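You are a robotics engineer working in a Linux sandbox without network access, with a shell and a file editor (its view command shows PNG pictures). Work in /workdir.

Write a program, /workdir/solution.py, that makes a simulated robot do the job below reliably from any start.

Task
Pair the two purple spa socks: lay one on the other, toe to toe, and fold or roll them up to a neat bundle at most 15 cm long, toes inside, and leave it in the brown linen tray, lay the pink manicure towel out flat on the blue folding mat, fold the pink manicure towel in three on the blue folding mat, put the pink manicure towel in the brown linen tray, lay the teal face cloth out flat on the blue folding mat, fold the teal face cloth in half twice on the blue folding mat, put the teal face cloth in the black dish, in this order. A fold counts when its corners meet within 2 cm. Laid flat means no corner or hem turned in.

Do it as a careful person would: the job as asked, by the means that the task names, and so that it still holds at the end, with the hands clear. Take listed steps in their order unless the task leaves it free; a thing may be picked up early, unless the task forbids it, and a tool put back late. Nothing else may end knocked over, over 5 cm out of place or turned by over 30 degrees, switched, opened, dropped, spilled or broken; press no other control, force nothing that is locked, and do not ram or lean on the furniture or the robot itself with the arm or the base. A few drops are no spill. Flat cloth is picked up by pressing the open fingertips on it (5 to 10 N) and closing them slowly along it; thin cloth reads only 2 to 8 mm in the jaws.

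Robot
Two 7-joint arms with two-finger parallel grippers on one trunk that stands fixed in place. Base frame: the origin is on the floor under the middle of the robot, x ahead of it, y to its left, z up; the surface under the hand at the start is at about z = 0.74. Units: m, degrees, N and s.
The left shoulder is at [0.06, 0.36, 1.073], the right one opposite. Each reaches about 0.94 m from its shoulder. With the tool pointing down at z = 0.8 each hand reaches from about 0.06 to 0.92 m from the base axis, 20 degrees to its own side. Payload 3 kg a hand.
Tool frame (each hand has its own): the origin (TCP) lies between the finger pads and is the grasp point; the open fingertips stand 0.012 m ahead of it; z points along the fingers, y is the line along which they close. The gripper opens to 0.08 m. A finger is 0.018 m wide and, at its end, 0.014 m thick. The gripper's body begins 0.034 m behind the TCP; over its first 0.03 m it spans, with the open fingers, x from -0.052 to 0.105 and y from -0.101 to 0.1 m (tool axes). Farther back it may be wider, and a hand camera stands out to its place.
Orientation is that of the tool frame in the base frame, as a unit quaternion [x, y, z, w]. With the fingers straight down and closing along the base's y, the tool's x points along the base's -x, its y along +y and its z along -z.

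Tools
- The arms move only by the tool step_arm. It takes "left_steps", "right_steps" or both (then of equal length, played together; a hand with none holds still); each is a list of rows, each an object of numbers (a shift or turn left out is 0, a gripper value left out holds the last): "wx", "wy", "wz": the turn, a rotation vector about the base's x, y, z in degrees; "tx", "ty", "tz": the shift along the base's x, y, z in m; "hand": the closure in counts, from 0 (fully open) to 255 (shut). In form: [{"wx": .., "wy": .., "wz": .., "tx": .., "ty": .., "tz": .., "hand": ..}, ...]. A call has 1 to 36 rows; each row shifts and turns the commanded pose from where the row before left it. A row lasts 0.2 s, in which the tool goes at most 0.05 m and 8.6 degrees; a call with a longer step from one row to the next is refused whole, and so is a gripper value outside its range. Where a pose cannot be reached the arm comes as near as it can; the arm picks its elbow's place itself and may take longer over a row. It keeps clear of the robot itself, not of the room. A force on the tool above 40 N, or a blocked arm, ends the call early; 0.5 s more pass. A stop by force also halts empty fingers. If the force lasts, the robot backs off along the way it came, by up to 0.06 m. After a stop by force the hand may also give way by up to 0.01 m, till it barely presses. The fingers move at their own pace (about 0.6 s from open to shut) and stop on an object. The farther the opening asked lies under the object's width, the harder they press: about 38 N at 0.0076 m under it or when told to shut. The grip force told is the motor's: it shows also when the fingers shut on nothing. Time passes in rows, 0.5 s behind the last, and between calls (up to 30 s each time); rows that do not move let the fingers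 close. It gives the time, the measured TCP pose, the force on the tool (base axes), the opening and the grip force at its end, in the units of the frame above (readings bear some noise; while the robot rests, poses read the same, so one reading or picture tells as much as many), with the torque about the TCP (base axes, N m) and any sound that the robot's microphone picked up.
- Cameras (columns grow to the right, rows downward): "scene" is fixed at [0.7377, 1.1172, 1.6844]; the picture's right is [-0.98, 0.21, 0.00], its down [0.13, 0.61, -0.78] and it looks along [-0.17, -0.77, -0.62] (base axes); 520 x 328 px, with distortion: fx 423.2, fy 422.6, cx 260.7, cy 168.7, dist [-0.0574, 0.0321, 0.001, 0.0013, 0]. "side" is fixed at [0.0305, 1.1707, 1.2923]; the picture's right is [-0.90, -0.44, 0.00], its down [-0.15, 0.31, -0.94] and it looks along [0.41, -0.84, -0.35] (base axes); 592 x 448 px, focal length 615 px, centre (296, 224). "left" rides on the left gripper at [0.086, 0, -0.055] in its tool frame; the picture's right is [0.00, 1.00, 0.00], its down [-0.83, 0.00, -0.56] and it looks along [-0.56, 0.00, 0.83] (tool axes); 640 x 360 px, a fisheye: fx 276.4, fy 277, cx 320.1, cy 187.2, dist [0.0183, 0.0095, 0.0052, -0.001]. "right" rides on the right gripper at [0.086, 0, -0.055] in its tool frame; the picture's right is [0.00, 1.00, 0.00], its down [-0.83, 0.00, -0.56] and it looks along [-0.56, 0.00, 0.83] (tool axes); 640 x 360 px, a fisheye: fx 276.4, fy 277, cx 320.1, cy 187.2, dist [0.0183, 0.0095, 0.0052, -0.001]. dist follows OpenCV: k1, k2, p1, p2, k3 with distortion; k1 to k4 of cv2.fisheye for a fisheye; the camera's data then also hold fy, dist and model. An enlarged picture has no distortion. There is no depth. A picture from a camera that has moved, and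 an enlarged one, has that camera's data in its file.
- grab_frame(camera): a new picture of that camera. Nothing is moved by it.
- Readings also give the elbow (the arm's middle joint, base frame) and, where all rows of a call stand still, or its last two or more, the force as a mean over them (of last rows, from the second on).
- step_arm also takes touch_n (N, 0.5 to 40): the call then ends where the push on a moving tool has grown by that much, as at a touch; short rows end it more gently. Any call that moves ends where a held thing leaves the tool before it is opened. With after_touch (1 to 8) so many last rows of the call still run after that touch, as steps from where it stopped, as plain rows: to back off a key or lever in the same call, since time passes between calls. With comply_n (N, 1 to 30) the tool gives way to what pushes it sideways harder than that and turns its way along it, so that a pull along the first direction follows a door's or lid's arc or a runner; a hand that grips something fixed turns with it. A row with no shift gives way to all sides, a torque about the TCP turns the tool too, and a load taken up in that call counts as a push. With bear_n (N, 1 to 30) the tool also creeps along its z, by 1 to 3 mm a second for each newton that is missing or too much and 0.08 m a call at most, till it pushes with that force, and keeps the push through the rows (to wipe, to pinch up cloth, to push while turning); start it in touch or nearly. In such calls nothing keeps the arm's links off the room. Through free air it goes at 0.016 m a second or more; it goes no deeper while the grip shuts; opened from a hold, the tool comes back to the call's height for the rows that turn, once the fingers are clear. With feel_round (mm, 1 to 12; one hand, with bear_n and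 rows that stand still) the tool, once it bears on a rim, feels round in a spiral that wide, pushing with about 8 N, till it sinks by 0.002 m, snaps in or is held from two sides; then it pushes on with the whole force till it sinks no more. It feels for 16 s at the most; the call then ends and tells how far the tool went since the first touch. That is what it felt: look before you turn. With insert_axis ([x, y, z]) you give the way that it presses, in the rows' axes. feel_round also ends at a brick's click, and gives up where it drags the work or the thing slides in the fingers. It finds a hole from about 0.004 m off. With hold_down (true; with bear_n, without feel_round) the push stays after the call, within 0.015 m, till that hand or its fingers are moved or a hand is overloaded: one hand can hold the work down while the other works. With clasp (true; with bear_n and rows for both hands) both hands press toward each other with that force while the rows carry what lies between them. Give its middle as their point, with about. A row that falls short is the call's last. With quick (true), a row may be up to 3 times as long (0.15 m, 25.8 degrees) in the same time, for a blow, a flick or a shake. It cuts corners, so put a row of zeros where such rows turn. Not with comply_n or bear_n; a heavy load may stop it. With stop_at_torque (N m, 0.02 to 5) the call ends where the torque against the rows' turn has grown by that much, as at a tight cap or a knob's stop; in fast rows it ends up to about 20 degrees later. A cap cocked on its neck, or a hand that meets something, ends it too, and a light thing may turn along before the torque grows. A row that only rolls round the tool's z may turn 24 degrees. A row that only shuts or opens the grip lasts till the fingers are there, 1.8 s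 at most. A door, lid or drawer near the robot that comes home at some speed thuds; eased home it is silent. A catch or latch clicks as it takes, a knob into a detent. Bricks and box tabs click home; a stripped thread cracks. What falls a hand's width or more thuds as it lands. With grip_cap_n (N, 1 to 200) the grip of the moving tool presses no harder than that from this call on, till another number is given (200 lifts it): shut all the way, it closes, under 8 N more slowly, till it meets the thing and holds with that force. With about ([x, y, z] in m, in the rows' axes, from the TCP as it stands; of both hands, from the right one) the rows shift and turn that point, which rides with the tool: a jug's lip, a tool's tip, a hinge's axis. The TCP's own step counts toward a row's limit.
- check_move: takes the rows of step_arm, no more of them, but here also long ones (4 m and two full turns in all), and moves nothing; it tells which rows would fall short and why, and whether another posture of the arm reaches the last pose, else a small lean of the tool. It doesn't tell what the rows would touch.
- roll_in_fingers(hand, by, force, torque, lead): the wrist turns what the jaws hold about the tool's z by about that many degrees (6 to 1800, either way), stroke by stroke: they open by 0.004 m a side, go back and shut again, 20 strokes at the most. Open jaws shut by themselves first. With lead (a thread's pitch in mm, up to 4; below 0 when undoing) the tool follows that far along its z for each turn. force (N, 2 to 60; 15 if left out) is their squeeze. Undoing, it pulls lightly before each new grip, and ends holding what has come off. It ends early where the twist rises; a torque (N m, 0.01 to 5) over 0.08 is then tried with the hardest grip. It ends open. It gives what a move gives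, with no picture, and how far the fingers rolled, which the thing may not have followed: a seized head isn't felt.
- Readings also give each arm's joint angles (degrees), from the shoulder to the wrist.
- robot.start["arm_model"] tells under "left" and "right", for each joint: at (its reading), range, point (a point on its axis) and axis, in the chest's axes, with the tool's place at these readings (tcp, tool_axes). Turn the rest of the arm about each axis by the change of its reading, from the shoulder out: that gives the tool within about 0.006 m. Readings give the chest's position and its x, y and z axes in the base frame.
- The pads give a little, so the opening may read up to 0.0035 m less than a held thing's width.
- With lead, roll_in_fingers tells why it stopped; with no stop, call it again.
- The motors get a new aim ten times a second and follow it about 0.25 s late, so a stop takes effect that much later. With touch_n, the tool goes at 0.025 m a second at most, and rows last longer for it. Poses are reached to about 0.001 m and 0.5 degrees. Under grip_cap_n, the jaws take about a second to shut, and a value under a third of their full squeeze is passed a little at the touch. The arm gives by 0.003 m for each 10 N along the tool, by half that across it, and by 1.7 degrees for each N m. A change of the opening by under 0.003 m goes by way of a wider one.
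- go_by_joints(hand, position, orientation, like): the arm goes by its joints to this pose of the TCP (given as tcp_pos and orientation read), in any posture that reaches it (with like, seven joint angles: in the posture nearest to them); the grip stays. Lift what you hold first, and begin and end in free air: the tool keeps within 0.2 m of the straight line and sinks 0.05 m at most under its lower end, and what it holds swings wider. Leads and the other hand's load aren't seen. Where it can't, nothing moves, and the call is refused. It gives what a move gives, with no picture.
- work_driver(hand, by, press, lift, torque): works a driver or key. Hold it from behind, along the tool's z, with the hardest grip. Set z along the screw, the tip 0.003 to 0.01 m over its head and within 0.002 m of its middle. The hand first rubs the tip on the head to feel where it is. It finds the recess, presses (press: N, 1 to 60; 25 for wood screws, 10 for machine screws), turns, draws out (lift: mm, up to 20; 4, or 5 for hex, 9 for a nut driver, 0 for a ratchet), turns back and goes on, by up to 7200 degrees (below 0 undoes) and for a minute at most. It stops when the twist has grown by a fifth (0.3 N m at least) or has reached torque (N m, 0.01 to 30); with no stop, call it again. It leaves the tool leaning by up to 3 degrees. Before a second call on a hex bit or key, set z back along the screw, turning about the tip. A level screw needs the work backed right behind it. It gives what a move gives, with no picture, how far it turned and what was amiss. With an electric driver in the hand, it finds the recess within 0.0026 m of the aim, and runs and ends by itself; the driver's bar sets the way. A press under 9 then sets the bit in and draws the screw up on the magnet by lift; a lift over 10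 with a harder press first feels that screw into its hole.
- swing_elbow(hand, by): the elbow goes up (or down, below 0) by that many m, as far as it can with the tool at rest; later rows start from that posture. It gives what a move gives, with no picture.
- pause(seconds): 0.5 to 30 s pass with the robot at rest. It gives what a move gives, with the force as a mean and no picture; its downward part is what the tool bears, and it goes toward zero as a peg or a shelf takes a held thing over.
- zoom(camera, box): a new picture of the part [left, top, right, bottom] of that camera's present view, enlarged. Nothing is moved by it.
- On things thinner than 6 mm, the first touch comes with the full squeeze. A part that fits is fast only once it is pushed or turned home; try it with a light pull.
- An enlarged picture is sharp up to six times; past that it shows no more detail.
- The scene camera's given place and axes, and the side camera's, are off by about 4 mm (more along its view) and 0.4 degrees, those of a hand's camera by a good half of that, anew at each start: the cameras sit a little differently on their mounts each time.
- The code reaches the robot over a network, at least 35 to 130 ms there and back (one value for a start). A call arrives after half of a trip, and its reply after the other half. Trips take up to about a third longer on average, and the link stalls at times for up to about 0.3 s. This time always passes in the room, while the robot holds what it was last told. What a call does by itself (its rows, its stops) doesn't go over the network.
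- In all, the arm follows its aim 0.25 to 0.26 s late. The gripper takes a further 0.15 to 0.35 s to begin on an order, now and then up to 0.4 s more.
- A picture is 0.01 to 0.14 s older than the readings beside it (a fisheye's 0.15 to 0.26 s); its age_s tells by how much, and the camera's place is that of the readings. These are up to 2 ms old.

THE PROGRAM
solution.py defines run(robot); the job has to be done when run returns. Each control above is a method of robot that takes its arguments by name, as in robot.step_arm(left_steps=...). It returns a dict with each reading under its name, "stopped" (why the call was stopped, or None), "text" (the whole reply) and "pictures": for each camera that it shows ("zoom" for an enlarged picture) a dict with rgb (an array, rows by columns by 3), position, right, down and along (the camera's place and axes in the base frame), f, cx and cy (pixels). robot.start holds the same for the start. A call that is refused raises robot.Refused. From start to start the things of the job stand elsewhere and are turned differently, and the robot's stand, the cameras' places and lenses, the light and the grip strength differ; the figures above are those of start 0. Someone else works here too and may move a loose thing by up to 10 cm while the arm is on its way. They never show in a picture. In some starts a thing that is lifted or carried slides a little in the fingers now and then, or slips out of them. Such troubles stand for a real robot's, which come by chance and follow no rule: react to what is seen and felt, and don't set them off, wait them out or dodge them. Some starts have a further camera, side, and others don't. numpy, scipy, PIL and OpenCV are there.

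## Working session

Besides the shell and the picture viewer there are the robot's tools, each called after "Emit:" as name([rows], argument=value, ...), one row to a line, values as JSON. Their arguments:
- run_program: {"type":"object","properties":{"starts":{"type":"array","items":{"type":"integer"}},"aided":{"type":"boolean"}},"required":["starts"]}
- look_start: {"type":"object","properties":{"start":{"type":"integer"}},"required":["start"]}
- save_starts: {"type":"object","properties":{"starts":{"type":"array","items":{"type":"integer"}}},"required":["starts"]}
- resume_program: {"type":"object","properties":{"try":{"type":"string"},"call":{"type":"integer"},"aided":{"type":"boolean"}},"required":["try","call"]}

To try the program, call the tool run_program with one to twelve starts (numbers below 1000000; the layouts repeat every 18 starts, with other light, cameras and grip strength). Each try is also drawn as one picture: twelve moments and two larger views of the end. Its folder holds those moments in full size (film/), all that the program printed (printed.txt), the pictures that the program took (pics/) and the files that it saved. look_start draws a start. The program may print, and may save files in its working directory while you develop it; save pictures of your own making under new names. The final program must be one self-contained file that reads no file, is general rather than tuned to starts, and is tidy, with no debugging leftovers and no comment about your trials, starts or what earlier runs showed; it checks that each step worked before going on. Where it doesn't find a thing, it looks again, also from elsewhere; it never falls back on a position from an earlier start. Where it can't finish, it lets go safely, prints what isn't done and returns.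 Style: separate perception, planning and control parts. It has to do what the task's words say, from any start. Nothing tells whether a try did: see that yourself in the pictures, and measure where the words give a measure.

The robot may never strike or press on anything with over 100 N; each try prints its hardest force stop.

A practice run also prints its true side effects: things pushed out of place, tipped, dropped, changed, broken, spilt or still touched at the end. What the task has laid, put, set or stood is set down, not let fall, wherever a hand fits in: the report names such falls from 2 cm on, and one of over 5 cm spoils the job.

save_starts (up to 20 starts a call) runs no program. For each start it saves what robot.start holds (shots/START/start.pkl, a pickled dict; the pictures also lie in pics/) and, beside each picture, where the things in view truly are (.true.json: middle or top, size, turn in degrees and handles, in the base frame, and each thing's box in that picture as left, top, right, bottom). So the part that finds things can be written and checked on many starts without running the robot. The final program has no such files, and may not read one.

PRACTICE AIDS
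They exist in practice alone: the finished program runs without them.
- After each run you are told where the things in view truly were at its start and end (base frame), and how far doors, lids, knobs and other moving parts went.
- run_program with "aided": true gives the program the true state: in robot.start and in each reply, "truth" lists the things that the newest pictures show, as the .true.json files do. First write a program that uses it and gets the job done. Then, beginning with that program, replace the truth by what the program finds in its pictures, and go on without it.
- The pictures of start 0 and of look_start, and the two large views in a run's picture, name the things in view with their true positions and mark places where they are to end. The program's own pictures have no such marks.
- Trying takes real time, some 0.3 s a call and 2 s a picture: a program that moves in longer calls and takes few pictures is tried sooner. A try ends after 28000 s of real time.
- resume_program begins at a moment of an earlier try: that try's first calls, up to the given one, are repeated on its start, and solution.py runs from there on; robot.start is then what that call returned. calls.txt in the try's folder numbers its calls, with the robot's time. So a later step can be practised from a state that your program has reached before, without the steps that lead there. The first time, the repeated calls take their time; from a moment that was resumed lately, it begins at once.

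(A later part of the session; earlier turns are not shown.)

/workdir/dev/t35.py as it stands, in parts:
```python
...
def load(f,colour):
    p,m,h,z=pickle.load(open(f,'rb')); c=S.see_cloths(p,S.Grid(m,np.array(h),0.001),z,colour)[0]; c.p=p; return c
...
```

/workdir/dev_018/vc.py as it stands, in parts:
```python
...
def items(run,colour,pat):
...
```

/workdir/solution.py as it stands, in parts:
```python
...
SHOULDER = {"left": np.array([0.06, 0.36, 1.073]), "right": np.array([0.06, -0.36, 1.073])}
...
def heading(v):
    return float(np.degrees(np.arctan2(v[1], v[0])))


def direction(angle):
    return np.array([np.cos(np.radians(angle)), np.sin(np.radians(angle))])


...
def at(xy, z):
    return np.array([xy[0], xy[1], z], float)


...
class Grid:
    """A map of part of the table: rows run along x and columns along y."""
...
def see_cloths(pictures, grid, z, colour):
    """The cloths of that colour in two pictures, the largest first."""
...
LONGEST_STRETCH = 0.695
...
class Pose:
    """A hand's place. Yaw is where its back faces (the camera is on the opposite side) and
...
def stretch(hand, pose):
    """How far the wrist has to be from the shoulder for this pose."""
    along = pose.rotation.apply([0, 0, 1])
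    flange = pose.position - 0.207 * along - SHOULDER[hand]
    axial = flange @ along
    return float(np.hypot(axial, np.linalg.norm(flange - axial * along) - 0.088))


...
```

```bash
cd /workdir; for d in runs/019_* runs/018_* ; do awk -v d=$d '/pinch/{p=$0} /release/{r=$0} /STOWED/{print d; print "   " p; print "   " r; print "   " $0}' $d/log.txt; done | grep -A0 -v "^$" | sed -e 's/np.float64//g' | cut -c1-190 | paste - - - - | awk '{gsub(/\t/," |"); gsub(/ +/," "); print}' | grep -v "turn -9[0-9] \|turn -8[0-9] " | cut -c6-300 | head -70
```

```text
019_start72 | [1189|4547s] pinch {'right': (0.7659, 0.0108, 42.1, 8.0)} | [1197|4593s] release [ 0.8191 -0.3814 0.7844] 0.3 0.0086 | [1206|4613s] STOWED turn -31 [ 13. -2. 33. -19.] stray 0.0148 [[-24.0, -17.0], [15.0, -54.0]] top 0.7718 0.7875 [31, 64]
019_start72 | [1398|5106s] pinch {'right': (0.7655, 0.0153, 41.4, 6.5)} | [1406|5153s] release [ 0.82 -0.3833 0.784 ] 0.4 0.01 | [1414|5173s] STOWED turn -31 [ 4. -3. 17. -2.] stray 0.0124 [[-14.0, 0.0], [0.0, -24.0]] top 0.7690 0.7793 [26, 27]
019_start72 | [1699|5878s] pinch {'right': (0.7641, 0.0163, 40.0, 7.1)} | [1707|5910s] release [ 0.822 -0.3838 0.7839] -0.5 0.0102 | [1715|5929s] STOWED turn -28 [ 22. -3. 11. -23.] stray 0.0183 None top 0.7779 0.7911 None
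019_start73 | [961|4237s] pinch {'right': (0.7671, 0.0142, 27.4, 10.2)} | [968|4279s] release [ 0.8043 -0.3453 0.7848] -0.5 0.0117 | [978|4300s] STOWED turn -42 [ 1. -4. 8. 7.] stray 0.0075 [[-10.0, 0.0], [-3.0, -3.0]] top 0.7647 0.7737 [15, 3]
019_start77 | [1331|5162s] pinch {'right': (0.7639, 0.0147, 28.3, 8.2)} | [1340|5211s] release [ 0.7458 -0.4383 0.7857] 0.8 0.0116 | [1348|5228s] STOWED turn -105 [-0. -1. 0. -2.] stray 0.0109 [[-9.0, -2.0], [-3.0, -4.0]] top 0.7701 0.7805 [21, 3]
019_start80 | [727|3293s] pinch {'right': (0.7667, 0.0132, 33.0, 9.7)} | [734|3341s] release [ 0.7648 -0.2793 0.784 ] 0.0 0.0117 | [742|3360s] STOWED turn -75 [ 3. -3. -1. 8.] stray 0.0033 [[-11.0, 1.0], [-7.0, -1.0]] top 0.7669 0.7824 [8, 7]
019_start81 | [1066|4232s] pinch {'right': (0.7633, 0.0171, 24.9, 5.1)} | [1074|4275s] release [ 0.7299 -0.4278 0.7838] 0.1 0.0111 | [1082|4294s] STOWED turn -77 [ 5. -3. -2. 6.] stray 0.0114 [[-16.0, 1.0], [-7.0, -3.0]] top 0.7644 0.7724 [21, 3]
019_start81 | [1324|4846s] pinch {'right': (0.7643, 0.0133, 26.9, 7.0)} | [1332|4894s] release [ 0.7308 -0.4262 0.7838] 0.3 0.0118 | [1340|4914s] STOWED turn -79 [ 1. -5. -4. 3.] stray 0.0033 [[-11.0, 2.0], [-7.0, 1.0]] top 0.7680 0.7777 [9, 5]
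019_start85 | [873|3869s] pinch {'right': (0.768, 0.0121, 37.8, 9.7)} | [881|3923s] release [ 0.8383 -0.4572 0.7846] 0.5 0.0107 | [889|3943s] STOWED turn -100 [ 4. -0. 1. 2.] stray 0.0141 [[-19.0, -6.0], [-4.0, -5.0]] top 0.7679 0.7776 [30, 5]
019_start86 | [1280|4841s] pinch {'right': (0.7653, 0.0098, 40.0, 8.6)} | [1288|4886s] release [ 0.7792 -0.4653 0.783 ] 0.0 0.0091 | [1295|4906s] STOWED turn -62 [16. -6. 21. -2.] stray 0.0107 [[-15.0, -0.0], [9.0, -26.0]] top 0.7667 0.7804 [14, 37]
019_start86 | [1647|5757s] pinch {'right': (0.7678, 0.0122, 33.6, 11.7)} | [1656|5800s] release [ 0.781 -0.4641 0.7852] 0.7 0.0113 | [1663|5816s] STOWED turn -57 [ 2. -6. -6. 1.] stray 0.0061 [[-16.0, -4.0], [-1.0, 1.0]] top 0.7680 0.7771 [17, 4]
019_start89 | [1247|4961s] pinch {'right': (0.7682, 0.0132, 24.2, 7.0)} | [1254|4998s] release [ 0.7488 -0.4366 0.7854] -0.5 0.0129 | [1263|5018s] STOWED turn -73 [16. 17. -3. 6.] stray 0.0113 [[-10.0, 1.0], [1.0, -8.0]] top 0.7699 0.7917 [20, 11]
018_start54 | [413|1047s] pic 19 pinched | [422|1096s] release [ 0.8107 -0.4212 0.7681] 9.8 0.0118 | [430|1117s] STOWED turn -33 [-11. -18. -28. -20.] stray 0.0156 None top 0.7794 0.7950
018_start54 | [413|1047s] pic 19 pinched | [422|1096s] release [ 0.8107 -0.4212 0.7681] 9.8 0.0118 | [460|1198s] STOWED turn -33 [ -2. -11. -24. -20.] stray 0.0099 None top 0.7757 0.7862
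018_start54 | [715|1877s] pic 35 pinched | [722|1919s] release [ 0.8122 -0.4348 0.7668] 1.6 0.0118 | [730|1941s] STOWED turn -31 [-10. 1. -7. -14.] stray 0.0157 [[-6.0, -0.0], [6.0, -2.0]] top 0.7760 0.7902
018_start54 | [715|1877s] pic 35 pinched | [722|1919s] release [ 0.8122 -0.4348 0.7668] 1.6 0.0118 | [752|1985s] STOWED turn -31 [ -5. 0. -3. -12.] stray 0.0110 [[-2.0, 0.0], [2.0, -0.0]] top 0.7763 0.7826
018_start54 | [984|2600s] pic 49 pinched | [992|2647s] release [ 0.8168 -0.3806 0.7819] 0.4 0.0113 | [1000|2671s] STOWED turn -31 [ 12. -15. 18. -1.] stray 0.0130 [[-23.0, -22.0], [13.0, -42.0]] top 0.7668 0.7829
018_start54 | [1187|3173s] pic 60 pinched | [1196|3238s] release [ 0.8128 -0.4211 0.7691] 10.2 0.0117 | [1204|3256s] STOWED turn -28 [-25. -22. -1. -12.] stray 0.0138 None top 0.7737 0.7929
018_start54 | [1187|3173s] pic 60 pinched | [1196|3238s] release [ 0.8128 -0.4211 0.7691] 10.2 0.0117 | [1224|3310s] STOWED turn -28 [-19. -19. -2. -14.] stray 0.0097 None top 0.7744 0.7858
018_start55 | [184|455s] pic 8 pinched | [193|507s] release [ 0.7855 -0.3999 0.764 ] 0.0 0.009 | [200|530s] STOWED turn -46 [ -6. -10. -21. -0.] stray 0.0086 [[-23.0, -0.0], [13.0, 13.0]] top 0.7802 0.7890
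018_start55 | [184|455s] pic 8 pinched | [193|507s] release [ 0.7855 -0.3999 0.764 ] 0.0 0.009 | [226|596s] STOWED turn -46 [ -3. -7. -25. 4.] stray 0.0080 [[-22.0, -0.0], [11.0, 15.0]] top 0.7791 0.7864
018_start55 | [574|1477s] pic 26 pinched | [581|1518s] release [ 0.8005 -0.3479 0.7837] -0.3 0.0119 | [590|1542s] STOWED turn -38 [ 0. -3. 2. -4.] stray 0.0042 [[-7.0, 1.0], [-2.0, -0.0]] top 0.7714 0.7827
018_start55 | [763|2019s] pic 36 pinched | [773|2067s] release [ 0.7884 -0.3869 0.7674] 6.5 0.0091 | [781|2086s] STOWED turn -41 [-17. -17. 16. -11.] stray 0.0112 None top 0.7747 0.7960
018_start55 | [763|2019s] pic 36 pinched | [773|2067s] release [ 0.7884 -0.3869 0.7674] 6.5 0.0091 | [811|2166s] STOWED turn -41 [-14. -6. 16. -5.] stray 0.0099 [[-18.0, 25.0], [-11.0, 8.0]] top 0.7724 0.7834
018_start55 | [1140|3020s] pic 53 pinched | [1148|3060s] release [ 0.7875 -0.388 0.7642] 1.8 0.0069 | [1160|3094s] STOWED turn -42 [88. 24. 87. 29.] stray 1.0000 None top 0.7773 0.7928
018_start56 | [851|2326s] pic 35 pinched | [860|2375s] release [ 0.8601 -0.406 0.7663] 0.9 0.0086 | [869|2397s] STOWED turn 3 [ 1. -35. 25. -4.] stray 0.0138 [[-23.0, 22.0], [5.0, -3.0]] top 0.7727 0.7975
018_start56 | [851|2326s] pic 35 pinched | [860|2375s] release [ 0.8601 -0.406 0.7663] 0.9 0.0086 | [898|2479s] STOWED turn 3 [ -3. -35. 25. -1.] stray 0.0113 [[-24.0, 23.0], [6.0, -3.0]] top 0.7736 0.7864
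018_start56 | [1204|3395s] pic 51 pinched | [1211|3435s] release [ 0.8662 -0.4124 0.7655] 1.8 0.0073 | [1220|3460s] STOWED turn 0 [-51. 60. -10. 73.] stray 0.0138 None top 0.7807 0.7926
018_start56 | [1204|3395s] pic 51 pinched | [1211|3435s] release [ 0.8662 -0.4124 0.7655] 1.8 0.0073 | [1248|3527s] STOWED turn 0 [-37. 61. -8. 53.] stray 0.0110 None top 0.7784 0.7957
018_start58 | [339|914s] pic 14 pinched | [347|962s] release [ 0.7271 -0.4158 0.7677] 10.4 0.0092 | [360|994s] STOWED turn -68 [-42. 20. -10. 113.] stray 0.0260 None top 0.7846 0.7994
018_start58 | [608|1616s] pic 28 pinched | [616|1666s] release [ 0.755 -0.3948 0.7841] 0.7 0.0115 | [624|1694s] STOWED turn -69 [ 4. -2. 1. 0.] stray 0.0110 [[-19.0, -1.0], [-5.0, -5.0]] top 0.7693 0.7778
018_start58 | [908|2436s] pic 43 pinched | [918|2497s] release [ 0.7272 -0.4217 0.7688] 6.0 0.0125 | [926|2518s] STOWED turn -65 [-28. -20. 10. -2.] stray 0.0139 None top 0.7730 0.7891
018_start58 | [908|2436s] pic 43 pinched | [918|2497s] release [ 0.7272 -0.4217 0.7688] 6.0 0.0125 | [947|2574s] STOWED turn -65 [-19. -14. 8. -4.] stray 0.0128 [[-19.0, 10.0], [-6.0, 7.0]] top 0.7714 0.7842
018_start58 | [1164|3164s] pic 56 pinched | [1173|3226s] release [ 0.7196 -0.4326 0.7655] 0.7 0.0093 | [1181|3253s] STOWED turn -61 [ 0. 6. -45. 9.] stray 0.0080 None top 0.7836 0.7999
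018_start58 | [1164|3164s] pic 56 pinched | [1173|3226s] release [ 0.7196 -0.4326 0.7655] 0.7 0.0093 | [1200|3311s] STOWED turn -61 [ 4. 8. -43. 10.] stray 0.0086 [[2.0, -2.0], [9.0, 31.0]] top 0.7817 0.7911
018_start59 | [151|397s] pic 7 pinched | [160|449s] release [ 0.7435 -0.4374 0.7836] -0.4 0.0115 | [168|474s] STOWED turn -112 [-0. 3. 4. 3.] stray 0.0051 [[-10.0, -1.0], [-0.0, -4.0]] top 0.7667 0.7756
018_start59 | [608|1680s] pic 28 pinched | [618|1739s] release [ 0.7748 -0.4621 0.7668] 7.9 0.0102 | [628|1765s] STOWED turn -21 [-10. -18. 18. -1.] stray 0.0160 [[-19.0, 21.0], [-2.0, 3.0]] top 0.7699 0.7877
018_start59 | [608|1680s] pic 28 pinched | [618|1739s] release [ 0.7748 -0.4621 0.7668] 7.9 0.0102 | [649|1818s] STOWED turn -21 [-6. -8. 21. -3.] stray 0.0143 [[-16.0, 21.0], [-0.0, -4.0]] top 0.7700 0.7765
018_start59 | [1310|3627s] pic 57 pinched | [1319|3657s] release [ 0.7762 -0.4685 0.7639] 0.9 0.0082 | [1332|3683s] STOWED turn -5 [ 24. 21. -21. 157.] stray 0.0228 [[-5.0, 5.0], [11.0, 21.0]] top 0.7721 0.7868
018_start61 | [277|740s] pic 11 pinched | [286|785s] release [ 0.8335 -0.4036 0.7637] -0.1 0.0111 | [295|810s] STOWED turn -17 [ -4. -13. -11. -9.] stray 0.0082 [[-14.0, 13.0], [10.0, 15.0]] top 0.7746 0.7895
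018_start61 | [277|740s] pic 11 pinched | [286|785s] release [ 0.8335 -0.4036 0.7637] -0.1 0.0111 | [321|876s] STOWED turn -17 [ -2. -12. -17. -5.] stray 0.0081 [[-17.0, 9.0], [8.0, 17.0]] top 0.7736 0.7804
018_start61 | [688|1885s] pic 29 pinched | [697|1935s] release [ 0.796 -0.3658 0.7832] 0.4 0.0105 | [704|1960s] STOWED turn -107 [-10. -5. 37. -17.] stray 0.0128 [[-16.0, 2.0], [15.0, -39.0]] top 0.7711 0.7886
018_start61 | [874|2394s] pic 39 pinched | [883|2444s] release [ 0.8319 -0.3988 0.7648] 1.4 0.0112 | [892|2472s] STOWED turn -18 [ 10. -19. -7. -13.] stray 0.0101 [[-19.0, 4.0], [3.0, 2.0]] top 0.7779 0.7946
018_start61 | [874|2394s] pic 39 pinched | [883|2444s] release [ 0.8319 -0.3988 0.7648] 1.4 0.0112 | [913|2530s] STOWED turn -18 [ -3. -13. -7. -13.] stray 0.0093 [[-19.0, 9.0], [-1.0, 6.0]] top 0.7755 0.7864
018_start61 | [1223|3406s] pic 55 pinched | [1231|3451s] release [ 0.8299 -0.3946 0.7661] 7.2 0.0106 | [1239|3474s] STOWED turn -10 [-30. 26. 5. 58.] stray 0.0178 None top 0.7796 0.7956
018_start61 | [1223|3406s] pic 55 pinched | [1231|3451s] release [ 0.8299 -0.3946 0.7661] 7.2 0.0106 | [1261|3527s] STOWED turn -10 [-30. 34. 8. 51.] stray 0.0187 None top 0.7725 0.7948
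018_start63 | [323|875s] pic 12 pinched | [333|927s] release [ 0.7708 -0.4236 0.7673] 9.0 0.0123 | [342|948s] STOWED turn 13 [ -8. -20. 0. -10.] stray 0.0070 [[-20.0, 0.0], [-5.0, 5.0]] top 0.7739 0.7866
018_start63 | [323|875s] pic 12 pinched | [333|927s] release [ 0.7708 -0.4236 0.7673] 9.0 0.0123 | [365|995s] STOWED turn 13 [ -2. -14. 1. -11.] stray 0.0064 [[-20.0, -2.0], [-1.0, 3.0]] top 0.7736 0.7811
018_start63 | [628|1720s] pic 27 pinched | [636|1770s] release [ 0.7761 -0.4297 0.7674] 7.8 0.012 | [651|1804s] STOWED turn 19 [-35. 19. 3. 48.] stray 0.0160 None top 0.7806 0.7923
018_start63 | [891|2396s] pic 40 pinched | [898|2442s] release [ 0.7313 -0.4221 0.7852] 1.1 0.0104 | [906|2468s] STOWED turn -77 [ 3. -7. 8. -1.] stray 0.0100 [[-19.0, -0.0], [-3.0, -13.0]] top 0.7689 0.7811
018_start63 | [1083|2957s] pic 50 pinched | [1092|3006s] release [ 0.782 -0.434 0.765] 1.3 0.0106 | [1106|3035s] STOWED turn 17 [ -1. -25. -3. -20.] stray 0.0068 [[-23.0, 3.0], [-0.0, 14.0]] top 0.7812 0.7906
018_start63 | [1083|2957s] pic 50 pinched | [1092|3006s] release [ 0.782 -0.434 0.765] 1.3 0.0106 | [1129|3087s] STOWED turn 17 [ -5. -21. -2. -19.] stray 0.0067 [[-22.0, 4.0], [-0.0, 15.0]] top 0.7786 0.7831
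018_start64 | [194|474s] pic 8 pinched | [200|511s] release [ 0.7636 -0.3009 0.765 ] 6.2 0.0117 | [214|541s] STOWED turn 4 [ 93. -29. 62. -55.] stray 0.0204 None top 0.7769 0.7919
018_start64 | [194|474s] pic 8 pinched | [200|511s] release [ 0.7636 -0.3009 0.765 ] 6.2 0.0117 | [238|595s] STOWED turn 4 [ 83. -25. 61. -36.] stray 0.0208 None top 0.7726 0.7905
018_start67 | [579|1639s] pic 22 pinched | [587|1688s] release [ 0.8779 -0.4871 0.765 ] 1.8 0.0097 | [597|1713s] STOWED turn -3 [-7. -4. -7. -4.] stray 0.0101 [[-19.0, 14.0], [4.0, 19.0]] top 0.7756 0.7918
018_start67 | [579|1639s] pic 22 pinched | [587|1688s] release [ 0.8779 -0.4871 0.765 ] 1.8 0.0097 | [619|1755s] STOWED turn -3 [ -5. -4. -15. -8.] stray 0.0092 [[-13.0, 11.0], [0.0, 23.0]] top 0.7772 0.7878
018_start67 | [1143|3241s] pic 52 pinched | [1153|3297s] release [ 0.8766 -0.4831 0.7652] 4.6 0.0105 | [1161|3328s] STOWED turn -4 [ 6. -13. -1. -15.] stray 0.0087 [[-34.0, -14.0], [-2.0, -13.0]] top 0.7801 0.7915
018_start67 | [1143|3241s] pic 52 pinched | [1153|3297s] release [ 0.8766 -0.4831 0.7652] 4.6 0.0105 | [1189|3401s] STOWED turn -4 [-5. -9. 3. -9.] stray 0.0081 [[-36.0, -10.0], [-2.0, -13.0]] top 0.7763 0.7816
018_start68 | [203|526s] pic 10 pinched | [212|579s] release [ 0.7795 -0.4567 0.7874] -0.3 0.0097 | [225|621s] STOWED turn -61 [-14. 22. 56. -35.] stray 0.0237 [[-5.0, 3.0], [25.0, -57.0]] top 0.7810 0.7892
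018_start68 | [500|1422s] pic 24 pinched | [511|1486s] release [ 0.7585 -0.4894 0.7687] 10.7 0.0115 | [518|1506s] STOWED turn -65 [-19. -22. 3. -21.] stray 0.0098 [[-12.0, 13.0], [3.0, 9.0]] top 0.7751 0.7909
018_start68 | [500|1422s] pic 24 pinched | [511|1486s] release [ 0.7585 -0.4894 0.7687] 10.7 0.0115 | [538|1555s] STOWED turn -65 [-13. -12. 2. -26.] stray 0.0078 None top 0.7756 0.7871
018_start68 | [841|2455s] pic 39 pinched | [851|2516s] release [ 0.7536 -0.5001 0.7641] 1.1 0.0099 | [860|2541s] STOWED turn -55 [ 5. -17. -13. -25.] stray 0.0085 [[-11.0, 0.0], [13.0, 11.0]] top 0.7794 0.7854
018_start68 | [841|2455s] pic 39 pinched | [851|2516s] release [ 0.7536 -0.5001 0.7641] 1.1 0.0099 | [880|2596s] STOWED turn -55 [ 11. -12. -19. -22.] stray 0.0085 [[-11.0, -5.0], [8.0, 15.0]] top 0.7763 0.7826
018_start68 | [1206|3540s] pic 55 pinched | [1215|3593s] release [ 0.7817 -0.4581 0.7848] 0.0 0.0107 | [1228|3630s] STOWED turn -69 [ -7. 43. 46. -38.] stray 0.0200 None top 0.7841 0.8050
018_start69 | [188|502s] pic 8 pinched | [198|560s] release [ 0.8763 -0.4663 0.7693] 9.3 0.0133 | [206|582s] STOWED turn -2 [-15. -23. -9. -12.] stray 0.0145 [[-26.0, 6.0], [-8.0, 14.0]] top 0.7764 0.7958
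018_start69 | [188|502s] pic 8 pinched | [198|560s] release [ 0.8763 -0.4663 0.7693] 9.3 0.0133 | [237|654s] STOWED turn -2 [-17. -17. -7. -14.] stray 0.0141 [[-27.0, 3.0], [-2.0, 8.0]] top 0.7760 0.7899
018_start69 | [483|1330s] pic 22 pinched | [491|1371s] release [ 0.876 -0.466 0.7667] 3.5 0.0105 | [504|1401s] STOWED turn 7 [-50. 12. -3. 69.] stray 0.0119 None top 0.7851 0.7960
018_start69 | [483|1330s] pic 22 pinched | [491|1371s] release [ 0.876 -0.466 0.7667] 3.5 0.0105 | [531|1460s] STOWED turn 7 [-50. 14. 4. 63.] stray 0.0108 None top 0.7809 0.7970
018_start69 | [970|2689s] pic 48 pinched | [980|2746s] release [ 0.8788 -0.4732 0.7649] 2.7 0.0122 | [989|2771s] STOWED turn 0 [-14. -21. 11. -16.] stray 0.0117 [[-19.0, 13.0], [-1.0, 2.0]] top 0.7799 0.7918
018_start69 | [970|2689s] pic 48 pinched | [980|2746s] release [ 0.8788 -0.4732 0.7649] 2.7 0.0122 | [1016|2841s] STOWED turn 0 [-15. -15. 16. -15.] stray 0.0112 [[-18.0, 12.0], [0.0, -3.0]] top 0.7778 0.7831
```

```bash
cd /workdir/dev; cat mont2.py; cat vc.py; cat t35.py; ls ../runs/019_start73 | head -100 | tr '\n' ' '
```

```text
import sys,glob,re,cv2,numpy as np
px,C=int(sys.argv[3]),int(sys.argv[4]); ims=[]; lim=int(sys.argv[5]) if len(sys.argv)>5 else 999
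for run in sorted(sum((glob.glob('/workdir/runs/'+g) for g in sys.argv[1].split(',')),[])):
    fs=[f for f in sorted(glob.glob(run+'/m*.png')) if re.search(sys.argv[2],f.split('/')[-1])][:lim]
    for f in fs:
        im=cv2.imread(f); s=px/max(im.shape[:2]); im=cv2.resize(im,None,fx=s,fy=s,interpolation=cv2.INTER_AREA); o=np.zeros((px,px,3),np.uint8); o[:im.shape[0],:im.shape[1]]=im[:px,:px]
        cv2.putText(o,run.split('start')[1]+' '+re.sub('pink_|teal_|purple_','',f.split('/')[-1][1:-4]),(3,px-5),0,0.45,(0,255,255),1); ims.append(o)
ims+=[ims[0]*0]*(-len(ims)%C); cv2.imwrite('/workdir/v/a.png',np.vstack([np.hstack(ims[i:i+C]) for i in range(0,len(ims),C)]))
import sys,glob,pickle,re,numpy as np,cv2
sys.path.insert(0,'/workdir'); import solution as S
S.note=lambda *a:None
def items(run,colour,pat):
    import os
    ds=sorted(glob.glob(run+'/d*_*.pkl')); ds=[d for d in ds if re.search(r'_(pink|teal|purple).pkl',d)]; out=[]; k=-1
    for l in open(run+'/log.txt'):
        if l.strip().endswith('cut off'): k+=1
        m=re.search(r'pic (\d+) (pink|teal|purple)_(\w+)',l)
        if m:
            k+=1
            if m.group(2)==colour and re.search(pat,m.group(3)): out.append((ds[k],m.group(1)+m.group(3)))
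    return out
def crisp(im):
    g=im.astype(np.float32).mean(2); lo,hi=np.percentile(g,[30,99.5]); return np.uint8(np.clip((im.astype(np.float32)-lo*0.5)/(hi-lo*0.5)*200,0,255))
if __name__=='__main__':
    colour,pat,half,px,cols=sys.argv[2],sys.argv[3],float(sys.argv[4]),int(sys.argv[5]),int(sys.argv[6]); ims=[]
    for run in sorted(sum((glob.glob('/workdir/runs/'+g) for g in sys.argv[1].split(',')),[]),key=lambda d:(d.split('_')[0],int(re.findall(r'start(\d+)',d)[0]))):
        for f,lab in items(run,colour,pat):
            p,m,h,z=pickle.load(open(f,'rb')); c=S.see_cloths(p,S.Grid(m,np.array(h),0.001),z,colour)
            if not c or c[0].shape.length>2*half: continue
            g=S.Grid(c[0].shape.centre,half,2*half/px); im=crisp(S.rectify(p[0],g,c[0].level(30))[0]); n=int(0.02/g.cell)
            cv2.line(im,(4,px-22),(4+n,px-22),(255,255,0),2); cv2.putText(im,re.findall(r'start(\d+)',run)[0]+' '+lab,(3,px-5),0,0.45,(255,255,0),1); ims.append(im)
    ims+=[ims[0]*0]*(-len(ims)%cols); a=np.vstack([np.hstack(ims[i:i+cols]) for i in range(0,len(ims),cols)]); cv2.imwrite('/workdir/v/a.png',a[...,::-1]); print(a.shape)
# face cloth: before tow, carried, after, for every tow
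import sys,glob,pickle,re,numpy as np,cv2
sys.path.insert(0,'/workdir'); import solution as S
from solution import *
from vc import items,crisp
S.note=lambda *a:None
def load(f,colour):
    p,m,h,z=pickle.load(open(f,'rb')); c=S.see_cloths(p,S.Grid(m,np.array(h),0.001),z,colour)[0]; c.p=p; return c
px=int(sys.argv[3]); ims=[]; colour=sys.argv[2]; half=0.105 if colour=='teal' else 0.16
def pic(f,lab,turn):
    c=load(f,colour); g=S.Grid(c.outline.middle,half,2*half/px); im=crisp(S.rectify(c.p[0],g,0.757)[0]).copy()
    im=cv2.warpAffine(im,cv2.getRotationMatrix2D((px/2,px/2),-turn,1),(px,px))
    n=int(0.02/g.cell); cv2.line(im,(4,px-22),(4+n,px-22),(255,255,0),2); cv2.putText(im,lab,(3,px-5),0,0.45,(255,255,0),1); ims.append(im)
for run in sorted(sum((glob.glob('/workdir/runs/'+g) for g in sys.argv[1].split(',')),[])):
    L=open(run+'/log.txt').read(); it=items(run,colour,'.'); s=run.split('start')[1]; n=0
    ms=re.findall(r"pinch ([^\n]*)\n(?:(?!pinch).*\n)*?.*pic (\d+) carried\n(?:(?!pinch).*\n)*?.*pic \d+ %s_stowed\n(?:(?!pinch).*\n)*?.*STOWED turn (-?\d+)"%colour,L)
    for k in range(1,len(it)):
        if it[k][1].endswith('stowed') and n<len(ms):
            pinch,m,t=ms[n]; n+=1; print(s,it[k][1],pinch,t)
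            pic(it[k-1][0],s+' before',0); im=cv2.imread(run+'/m%03d_carried.png'%int(m))[...,::-1]; ims.append(cv2.resize(im,(px,px))); pic(it[k][0],s+' '+it[k][1],int(t))
C=6; ims+=[ims[0]*0]*(-len(ims)%C); cv2.imwrite('/workdir/v/a.png',np.vstack([np.hstack(ims[i:i+C]) for i in range(0,len(ims),C)])[...,::-1])
calls.txt d001_wide.pkl d002_purple.pkl d003_purple.pkl d004_purple.pkl d005_purple.pkl d006_purple.pkl d007_wide.pkl d008_purple.pkl d009_wide.pkl d010_nearbrown.pkl d011_purple.pkl d012_wide.pkl d013_pink.pkl d014_pink.pkl d015_pink.pkl d016_pink.pkl d017_pink.pkl d018_pink.pkl d019_pink.pkl d020_pink.pkl d021_pink.pkl d022_pink.pkl d023_pink.pkl d024_pink.pkl d025_pink.pkl d026_pink.pkl d027_pink.pkl d028_pink.pkl d029_pink.pkl d030_pink.pkl d031_pink.pkl d032_pink.pkl d033_pink.pkl d034_pink.pkl d035_pink.pkl d036_wide.pkl d037_nearbrown.pkl d038_pink.pkl d039_wide.pkl d040_teal.pkl d041_teal.pkl d042_teal.pkl d043_teal.pkl d044_teal.pkl d045_teal.pkl d046_teal.pkl d047_teal.pkl d048_wide.pkl d049_wide.pkl d050_nearblack.pkl d051_teal.pkl d052_wide.pkl d053_purple.pkl d054_wide.pkl film film.png log.txt m001_purple_pairing.png m002_purple_pairing.png m003_purple_pairing.png m004_purple_half.png m005_purple_bundle.png m006_carried.png m007_purple_moved.png m008_carried.png m009_purple_moved.png m010_pink_look.png m011_pink_unfurled.png m012_pink_unfurled.png m013_pink_unfurled.png m014_pink_unfurled.png m015_pink_spread.png m016_pink_unfurled.png m017_pink_spread.png m018_pink_spread.png m019_pink_spread.png m020_pink_spread.png m021_pink_spread.png m022_pink_stroked.png m023_pink_spread.png m024_pink_stroked.png m025_pink_spread.png m026_pink_stroked.png m027_pink_fold.png m028_pink_nudged.png m029_pink_fold.png m030_carried.png m031_pink_stowed.png m032_stowed_s.png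 m033_teal_look.png m034_teal_unfurled.png m035_teal_unfurled.png m036_teal_spread.png m037_teal_spread.png m038_teal_spread.png m039_teal_fold.png m040_teal_fold.png m041_carried.png m042_teal_stowed.png 
```

```bash
cd /workdir/dev; python3 mont2.py '019_*' 'purple_(bundle|moved|look)' 190 8 4
```

```text
(no output)
```

View /workdir/v/a.png

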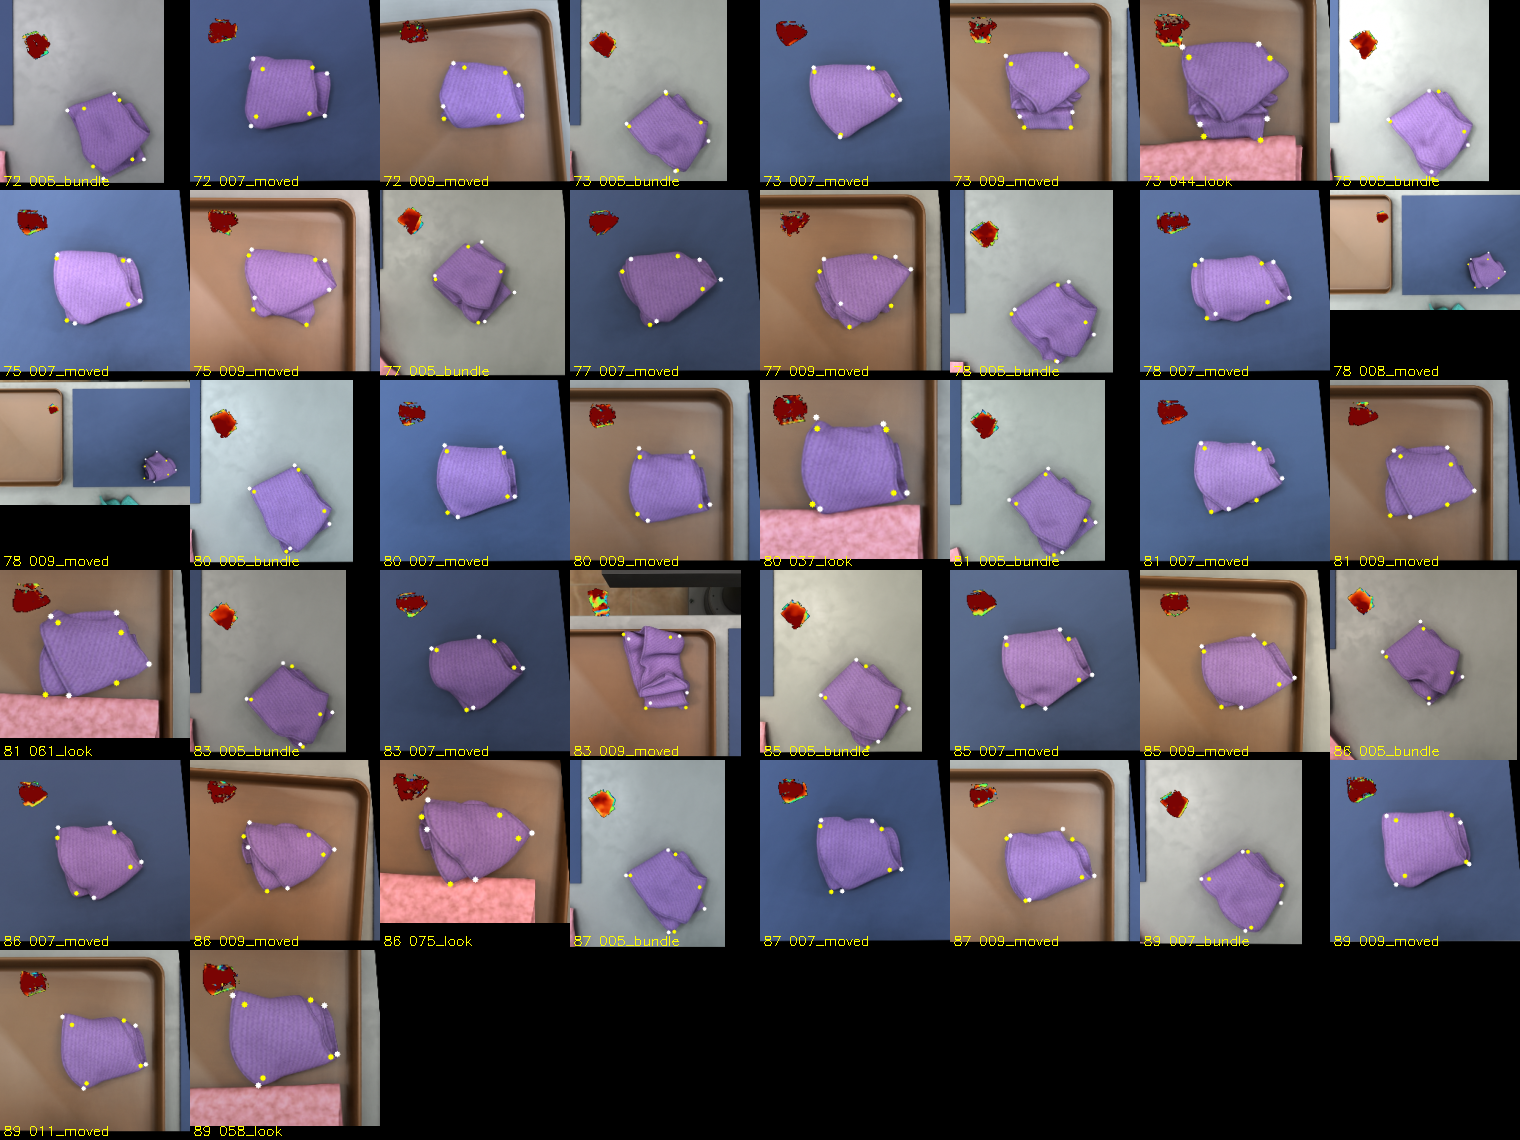

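```bash
cd /workdir; for s in 72 73 75 77 80 81 83 85 86 87 89; do echo "== $s"; awk '/purple_bundle/{f=1} /pink_look/{exit} f&&/pinch|down|bundle 1|clearance/{print}' runs/019_start$s/log.txt | head -9 | sed -e 's/np.float64//g; s/\[[0-9|s]*\] //' | awk '{for(i=1;i<=NF;i++) if($i ~ /^-?[0-9]+\.[0-9]{5,}$/) $i=sprintf("%.3f",$i); printf "%s | ", $0} END{print ""}'; done | cut -c1-420
```

```text
== 72
bundle 1 0.126 0.111 0.142 0.789 0.798 | clearance -0.718 | pinch {'left': (0.7613, 0.0189, 42.1, 7.7)} | down 2.2 [0.5115 0.    ] | bundle 1 0.116 0.101 0.127 0.798 0.804 | clearance -0.384 | pinch {'right': (0.7653, 0.0198, 34.6, 8.9)} | down 3.3 [ 0.3939 -0.4405] | bundle 1 0.117 0.092 0.123 0.802 0.815 | 
== 73
bundle 1 0.118 0.100 0.129 0.781 0.795 | clearance -0.705 | pinch {'left': (0.764, 0.0226, 27.9, 6.0)} | down 5.3 [0.4575 0.    ] | bundle 1 0.112 0.108 0.130 0.795 0.800 | clearance -0.353 | pinch {'right': (0.7691, 0.0157, 26.5, 8.1)} | down 5.4 [ 0.3472 -0.384 ] | bundle 1 0.115 0.107 0.130 0.788 0.805 | 
== 75
bundle 1 0.118 0.107 0.137 0.778 0.787 | clearance -0.715 | pinch {'left': (0.7641, 0.0209, 41.8, 7.7)} | down 3.6 [ 0.459  -0.0305] | bundle 1 0.118 0.106 0.134 0.790 0.794 | clearance -0.421 | pinch {'right': (0.7629, 0.0209, 42.2, 7.3)} | down 0.2 [ 0.348  -0.4845] | bundle 1 0.128 0.096 0.128 0.792 0.797 | 
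== 77
bundle 1 0.118 0.111 0.134 0.778 0.792 | clearance -0.717 | pinch {'left': (0.7623, 0.0215, 30.5, 7.2)} | down 2.2 [0.4605 0.    ] | bundle 1 0.120 0.105 0.135 0.792 0.797 | clearance -0.357 | pinch {'right': (0.7656, 0.0184, 30.9, 5.9)} | down 2.9 [ 0.3487 -0.387 ] | bundle 1 0.116 0.113 0.130 0.796 0.802 | 
== 80
bundle 1 0.124 0.102 0.136 0.779 0.788 | clearance -0.710 | pinch {'left': (0.7626, 0.0196, 32.6, 7.0)} | down 3.5 [0.4605 0.    ] | bundle 1 0.111 0.098 0.119 0.795 0.800 | clearance -0.300 | pinch {'right': (0.7658, 0.0189, 34.5, 7.0)} | down 3.1 [ 0.3532 -0.3345] | bundle 1 0.108 0.101 0.123 0.790 0.799 | 
== 81
bundle 1 0.119 0.107 0.138 0.782 0.796 | clearance -0.718 | pinch {'left': (0.7626, 0.0215, 27.2, 5.0)} | down 4.3 [0.459 0.   ] | bundle 1 0.113 0.104 0.126 0.794 0.800 | clearance -0.353 | pinch {'right': (0.7664, 0.0146, 25.8, 8.7)} | down 2.3 [ 0.3473 -0.384 ] | bundle 1 0.122 0.098 0.128 0.802 0.806 | 
== 83
bundle 1 0.122 0.102 0.134 0.777 0.788 | clearance -0.714 | pinch {'left': (0.764, 0.0206, 28.9, 6.8)} | down 5.0 [0.456 0.   ] | bundle 1 0.110 0.110 0.129 0.790 0.794 | clearance -0.356 | pinch {'right': (0.7705, 0.0188, 26.2, 7.5)} | down 10.7 [ 0.345  -0.3855] | bundle 1 0.152 0.107 0.169 0.769 0.792 | 
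== 85
bundle 1 0.118 0.106 0.137 0.777 0.790 | clearance -0.777 | pinch {'left': (0.7628, 0.0187, 38.3, 8.6)} | down 2.9 [0.5115 0.    ] | bundle 1 0.113 0.112 0.129 0.786 0.792 | clearance -0.460 | pinch {'right': (0.7638, 0.0183, 36.0, 6.1)} | down 1.3 [ 0.4065 -0.49  ] | bundle 1 0.111 0.103 0.130 0.788 0.793 | 
== 86
bundle 1 0.120 0.099 0.134 0.776 0.790 | clearance -0.725 | pinch {'left': (0.7644, 0.0204, 40.4, 7.9)} | down 3.9 [0.4605 0.    ] | bundle 1 0.112 0.108 0.126 0.786 0.796 | clearance -0.350 | pinch {'right': (0.7685, 0.0176, 40.2, 10.0)} | down 6.7 [ 0.3687 -0.3924] | bundle 1 0.123 0.093 0.123 0.795 0.805 | 
== 87
bundle 1 0.123 0.107 0.135 0.773 0.779 | clearance -0.716 | pinch {'left': (0.7637, 0.0196, 34.7, 6.1)} | down 4.2 [0.51 0.  ] | bundle 1 0.116 0.102 0.128 0.784 0.794 | clearance -0.409 | pinch {'right': (0.7647, 0.0196, 34.7, 6.9)} | down 1.4 [ 0.4005 -0.438 ] | bundle 1 0.117 0.096 0.126 0.783 0.793 | 
== 89
bundle 1 0.123 0.106 0.130 0.781 0.788 | clearance -0.714 | pinch {'left': (0.7622, 0.0209, 23.8, 7.3)} | down 3.4 [0.4605 0.    ] | bundle 1 0.119 0.106 0.133 0.791 0.798 | clearance -0.403 | pinch {'right': (0.7649, 0.0224, 22.4, 6.1)} | down 1.4 [ 0.3502 -0.435 ] | bundle 1 0.119 0.102 0.131 0.789 0.794 | 
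```

```bash
cd /workdir/dev; python3 mont2.py '019_start73,019_start83,019_start77,019_start80' '00[68]_carried' 380 4 4
```

```text
(no output)
```

View /workdir/v/a.png

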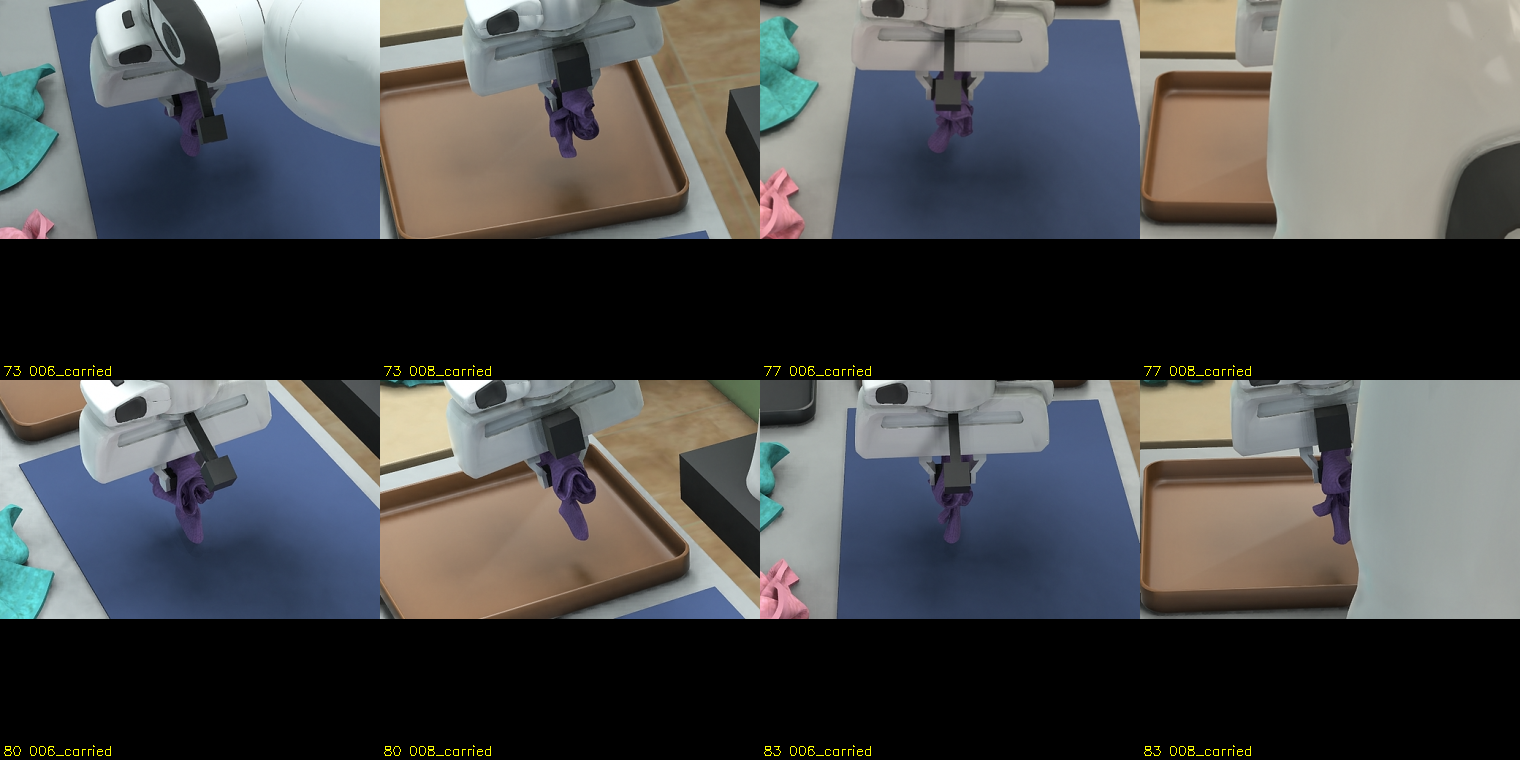

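```bash
cd /workdir/dev; cat > t39.py <<'EOF'
import sys,glob,pickle,re,numpy as np,cv2
sys.path.insert(0,'/workdir'); import solution as S
from solution import *
from vc import items
S.note=lambda *a:None
def need(hand,p,yaw):
    for lean in range(0,60,2):
        away=direction(heading(p-SHOULDER[hand])-yaw)
        po=Pose(p,yaw,lean*away[0],lean*away[1])
        if stretch(hand,po)<=LONGEST_STRETCH: return lean
    return 99
seen=set()
for run in sorted(glob.glob('/workdir/runs/01[5-9]_*')):
    s=int(run.split('start')[1])
    try: it=items(run,'purple','bundle')
    except Exception: continue
    if not it: continue
    p,m,h,z=pickle.load(open(it[0][0],'rb')); c=S.see_cloths(p,S.Grid(m,np.array(h),0.001),z,'purple')[0]
    L=open(run+'/log.txt').read()
    mat=np.array(re.search(r'offset \w+ \S+ \[(.*?)\]',L).group(1).split(),float)
    T=[t for t in __import__('json').load(open(glob.glob('/workdir/shots/%d/pics/*scene.true.json'%(s%18))[0])) if 'tray' in t['name']] if glob.glob('/workdir/shots/%d/pics/*scene.true.json'%(s%18)) else None
    d=re.findall(r'down \S+ \[(.*?)\]',L)
    if len(d)<2: continue
    goal=np.array(d[1].split(),float)
    b=c.shape.centre
    print(run[-11:],s%18,'mat',mat.round(2),'bundle',b.round(3),(b-mat).round(3),'right lean',need('right',at(b,0.762),45),'goal',goal.round(3),'left lean',need('left',at(goal,0.775),-70),need('left',at(goal+[0.01,0.0],0.85),-70))
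EOF
python3 t39.py | sort -k2,2n
```

```text
Traceback (most recent call last):
  File "/workdir/dev/t39.py", line 21, in <module>
    T=[t for t in __import__('json').load(open(glob.glob('/workdir/shots/%d/pics/*scene.true.json'%(s%18))[0])) if 'tray' in t['name']] if glob.glob('/workdir/shots/%d/pics/*scene.true.json'%(s%18)) else None
                                                                                                                             ~^^^^^^^^
TypeError: string indices must be integers, not 'str'
```

```bash
cd /workdir/dev; sed -i '/    T=\[t for/d' t39.py; python3 t39.py | sort -k2,2n
```

```text
/015_start0 0 mat [ 0.48 -0.03] bundle [0.675 0.357] [0.196 0.389] right lean 99 goal [ 0.393 -0.441] left lean 42 32
017_start36 0 mat [ 0.48 -0.03] bundle [0.66  0.353] [0.183 0.382] right lean 99 goal [ 0.391 -0.441] left lean 40 32
019_start72 0 mat [ 0.48 -0.03] bundle [0.658 0.361] [0.177 0.391] right lean 99 goal [ 0.394 -0.44 ] left lean 42 32
019_start73 1 mat [ 0.43 -0.03] bundle [0.609 0.353] [0.181 0.383] right lean 99 goal [ 0.347 -0.384] left lean 8 6
/015_start2 2 mat [0.48 0.02] bundle [0.655 0.395] [0.177 0.379] right lean 99 goal [ 0.386 -0.335] left lean 0 0
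017_start38 2 mat [0.48 0.02] bundle [0.676 0.402] [0.198 0.382] right lean 99 goal [ 0.383 -0.334] left lean 0 0
019_start75 3 mat [ 0.43 -0.13] bundle [0.611 0.263] [0.182 0.394] right lean 20 goal [ 0.348 -0.484] left lean 99 99
017_start40 4 mat [ 0.43 -0.03] bundle [0.605 0.354] [0.179 0.387] right lean 99 goal [ 0.344 -0.388] left lean 8 8
019_start77 5 mat [ 0.43 -0.03] bundle [0.621 0.36 ] [0.19  0.393] right lean 99 goal [ 0.349 -0.387] left lean 8 8
/015_start7 7 mat [0.48 0.02] bundle [0.658 0.412] [0.181 0.391] right lean 99 goal [ 0.364 -0.356] left lean 2 0
019_start80 8 mat [0.43 0.02] bundle [0.608 0.402] [0.177 0.383] right lean 99 goal [ 0.353 -0.334] left lean 0 0
019_start81 9 mat [ 0.43 -0.03] bundle [0.61  0.355] [0.181 0.387] right lean 99 goal [ 0.347 -0.384] left lean 8 6
015_start10 10 mat [0.43 0.02] bundle [0.622 0.41 ] [0.193 0.389] right lean 99 goal [ 0.318 -0.386] left lean 4 4
019_start83 11 mat [ 0.43 -0.03] bundle [0.622 0.354] [0.196 0.387] right lean 99 goal [ 0.345 -0.386] left lean 8 6
017_start30 12 mat [ 0.43 -0.09] bundle [0.592 0.306] [0.165 0.393] right lean 32 goal [ 0.346 -0.441] left lean 28 24
019_start85 13 mat [ 0.48 -0.08] bundle [0.658 0.302] [0.177 0.384] right lean 99 goal [ 0.406 -0.49 ] left lean 99 99
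017_start32 14 mat [ 0.43 -0.03] bundle [0.618 0.364] [0.19  0.397] right lean 99 goal [ 0.37 -0.39] left lean 12 10
019_start86 14 mat [ 0.43 -0.03] bundle [0.623 0.364] [0.192 0.398] right lean 99 goal [ 0.369 -0.392] left lean 12 12
019_start87 15 mat [ 0.48 -0.08] bundle [0.651 0.308] [0.171 0.392] right lean 99 goal [ 0.4   -0.438] left lean 42 32
015_start16 16 mat [ 0.48 -0.08] bundle [0.668 0.309] [0.19  0.391] right lean 99 goal [ 0.397 -0.436] left lean 38 30
017_start34 16 mat [ 0.48 -0.08] bundle [0.661 0.305] [0.181 0.384] right lean 99 goal [ 0.397 -0.435] left lean 36 30
019_start89 17 mat [ 0.43 -0.08] bundle [0.608 0.313] [0.177 0.393] right lean 99 goal [ 0.35  -0.435] left lean 26 22
```

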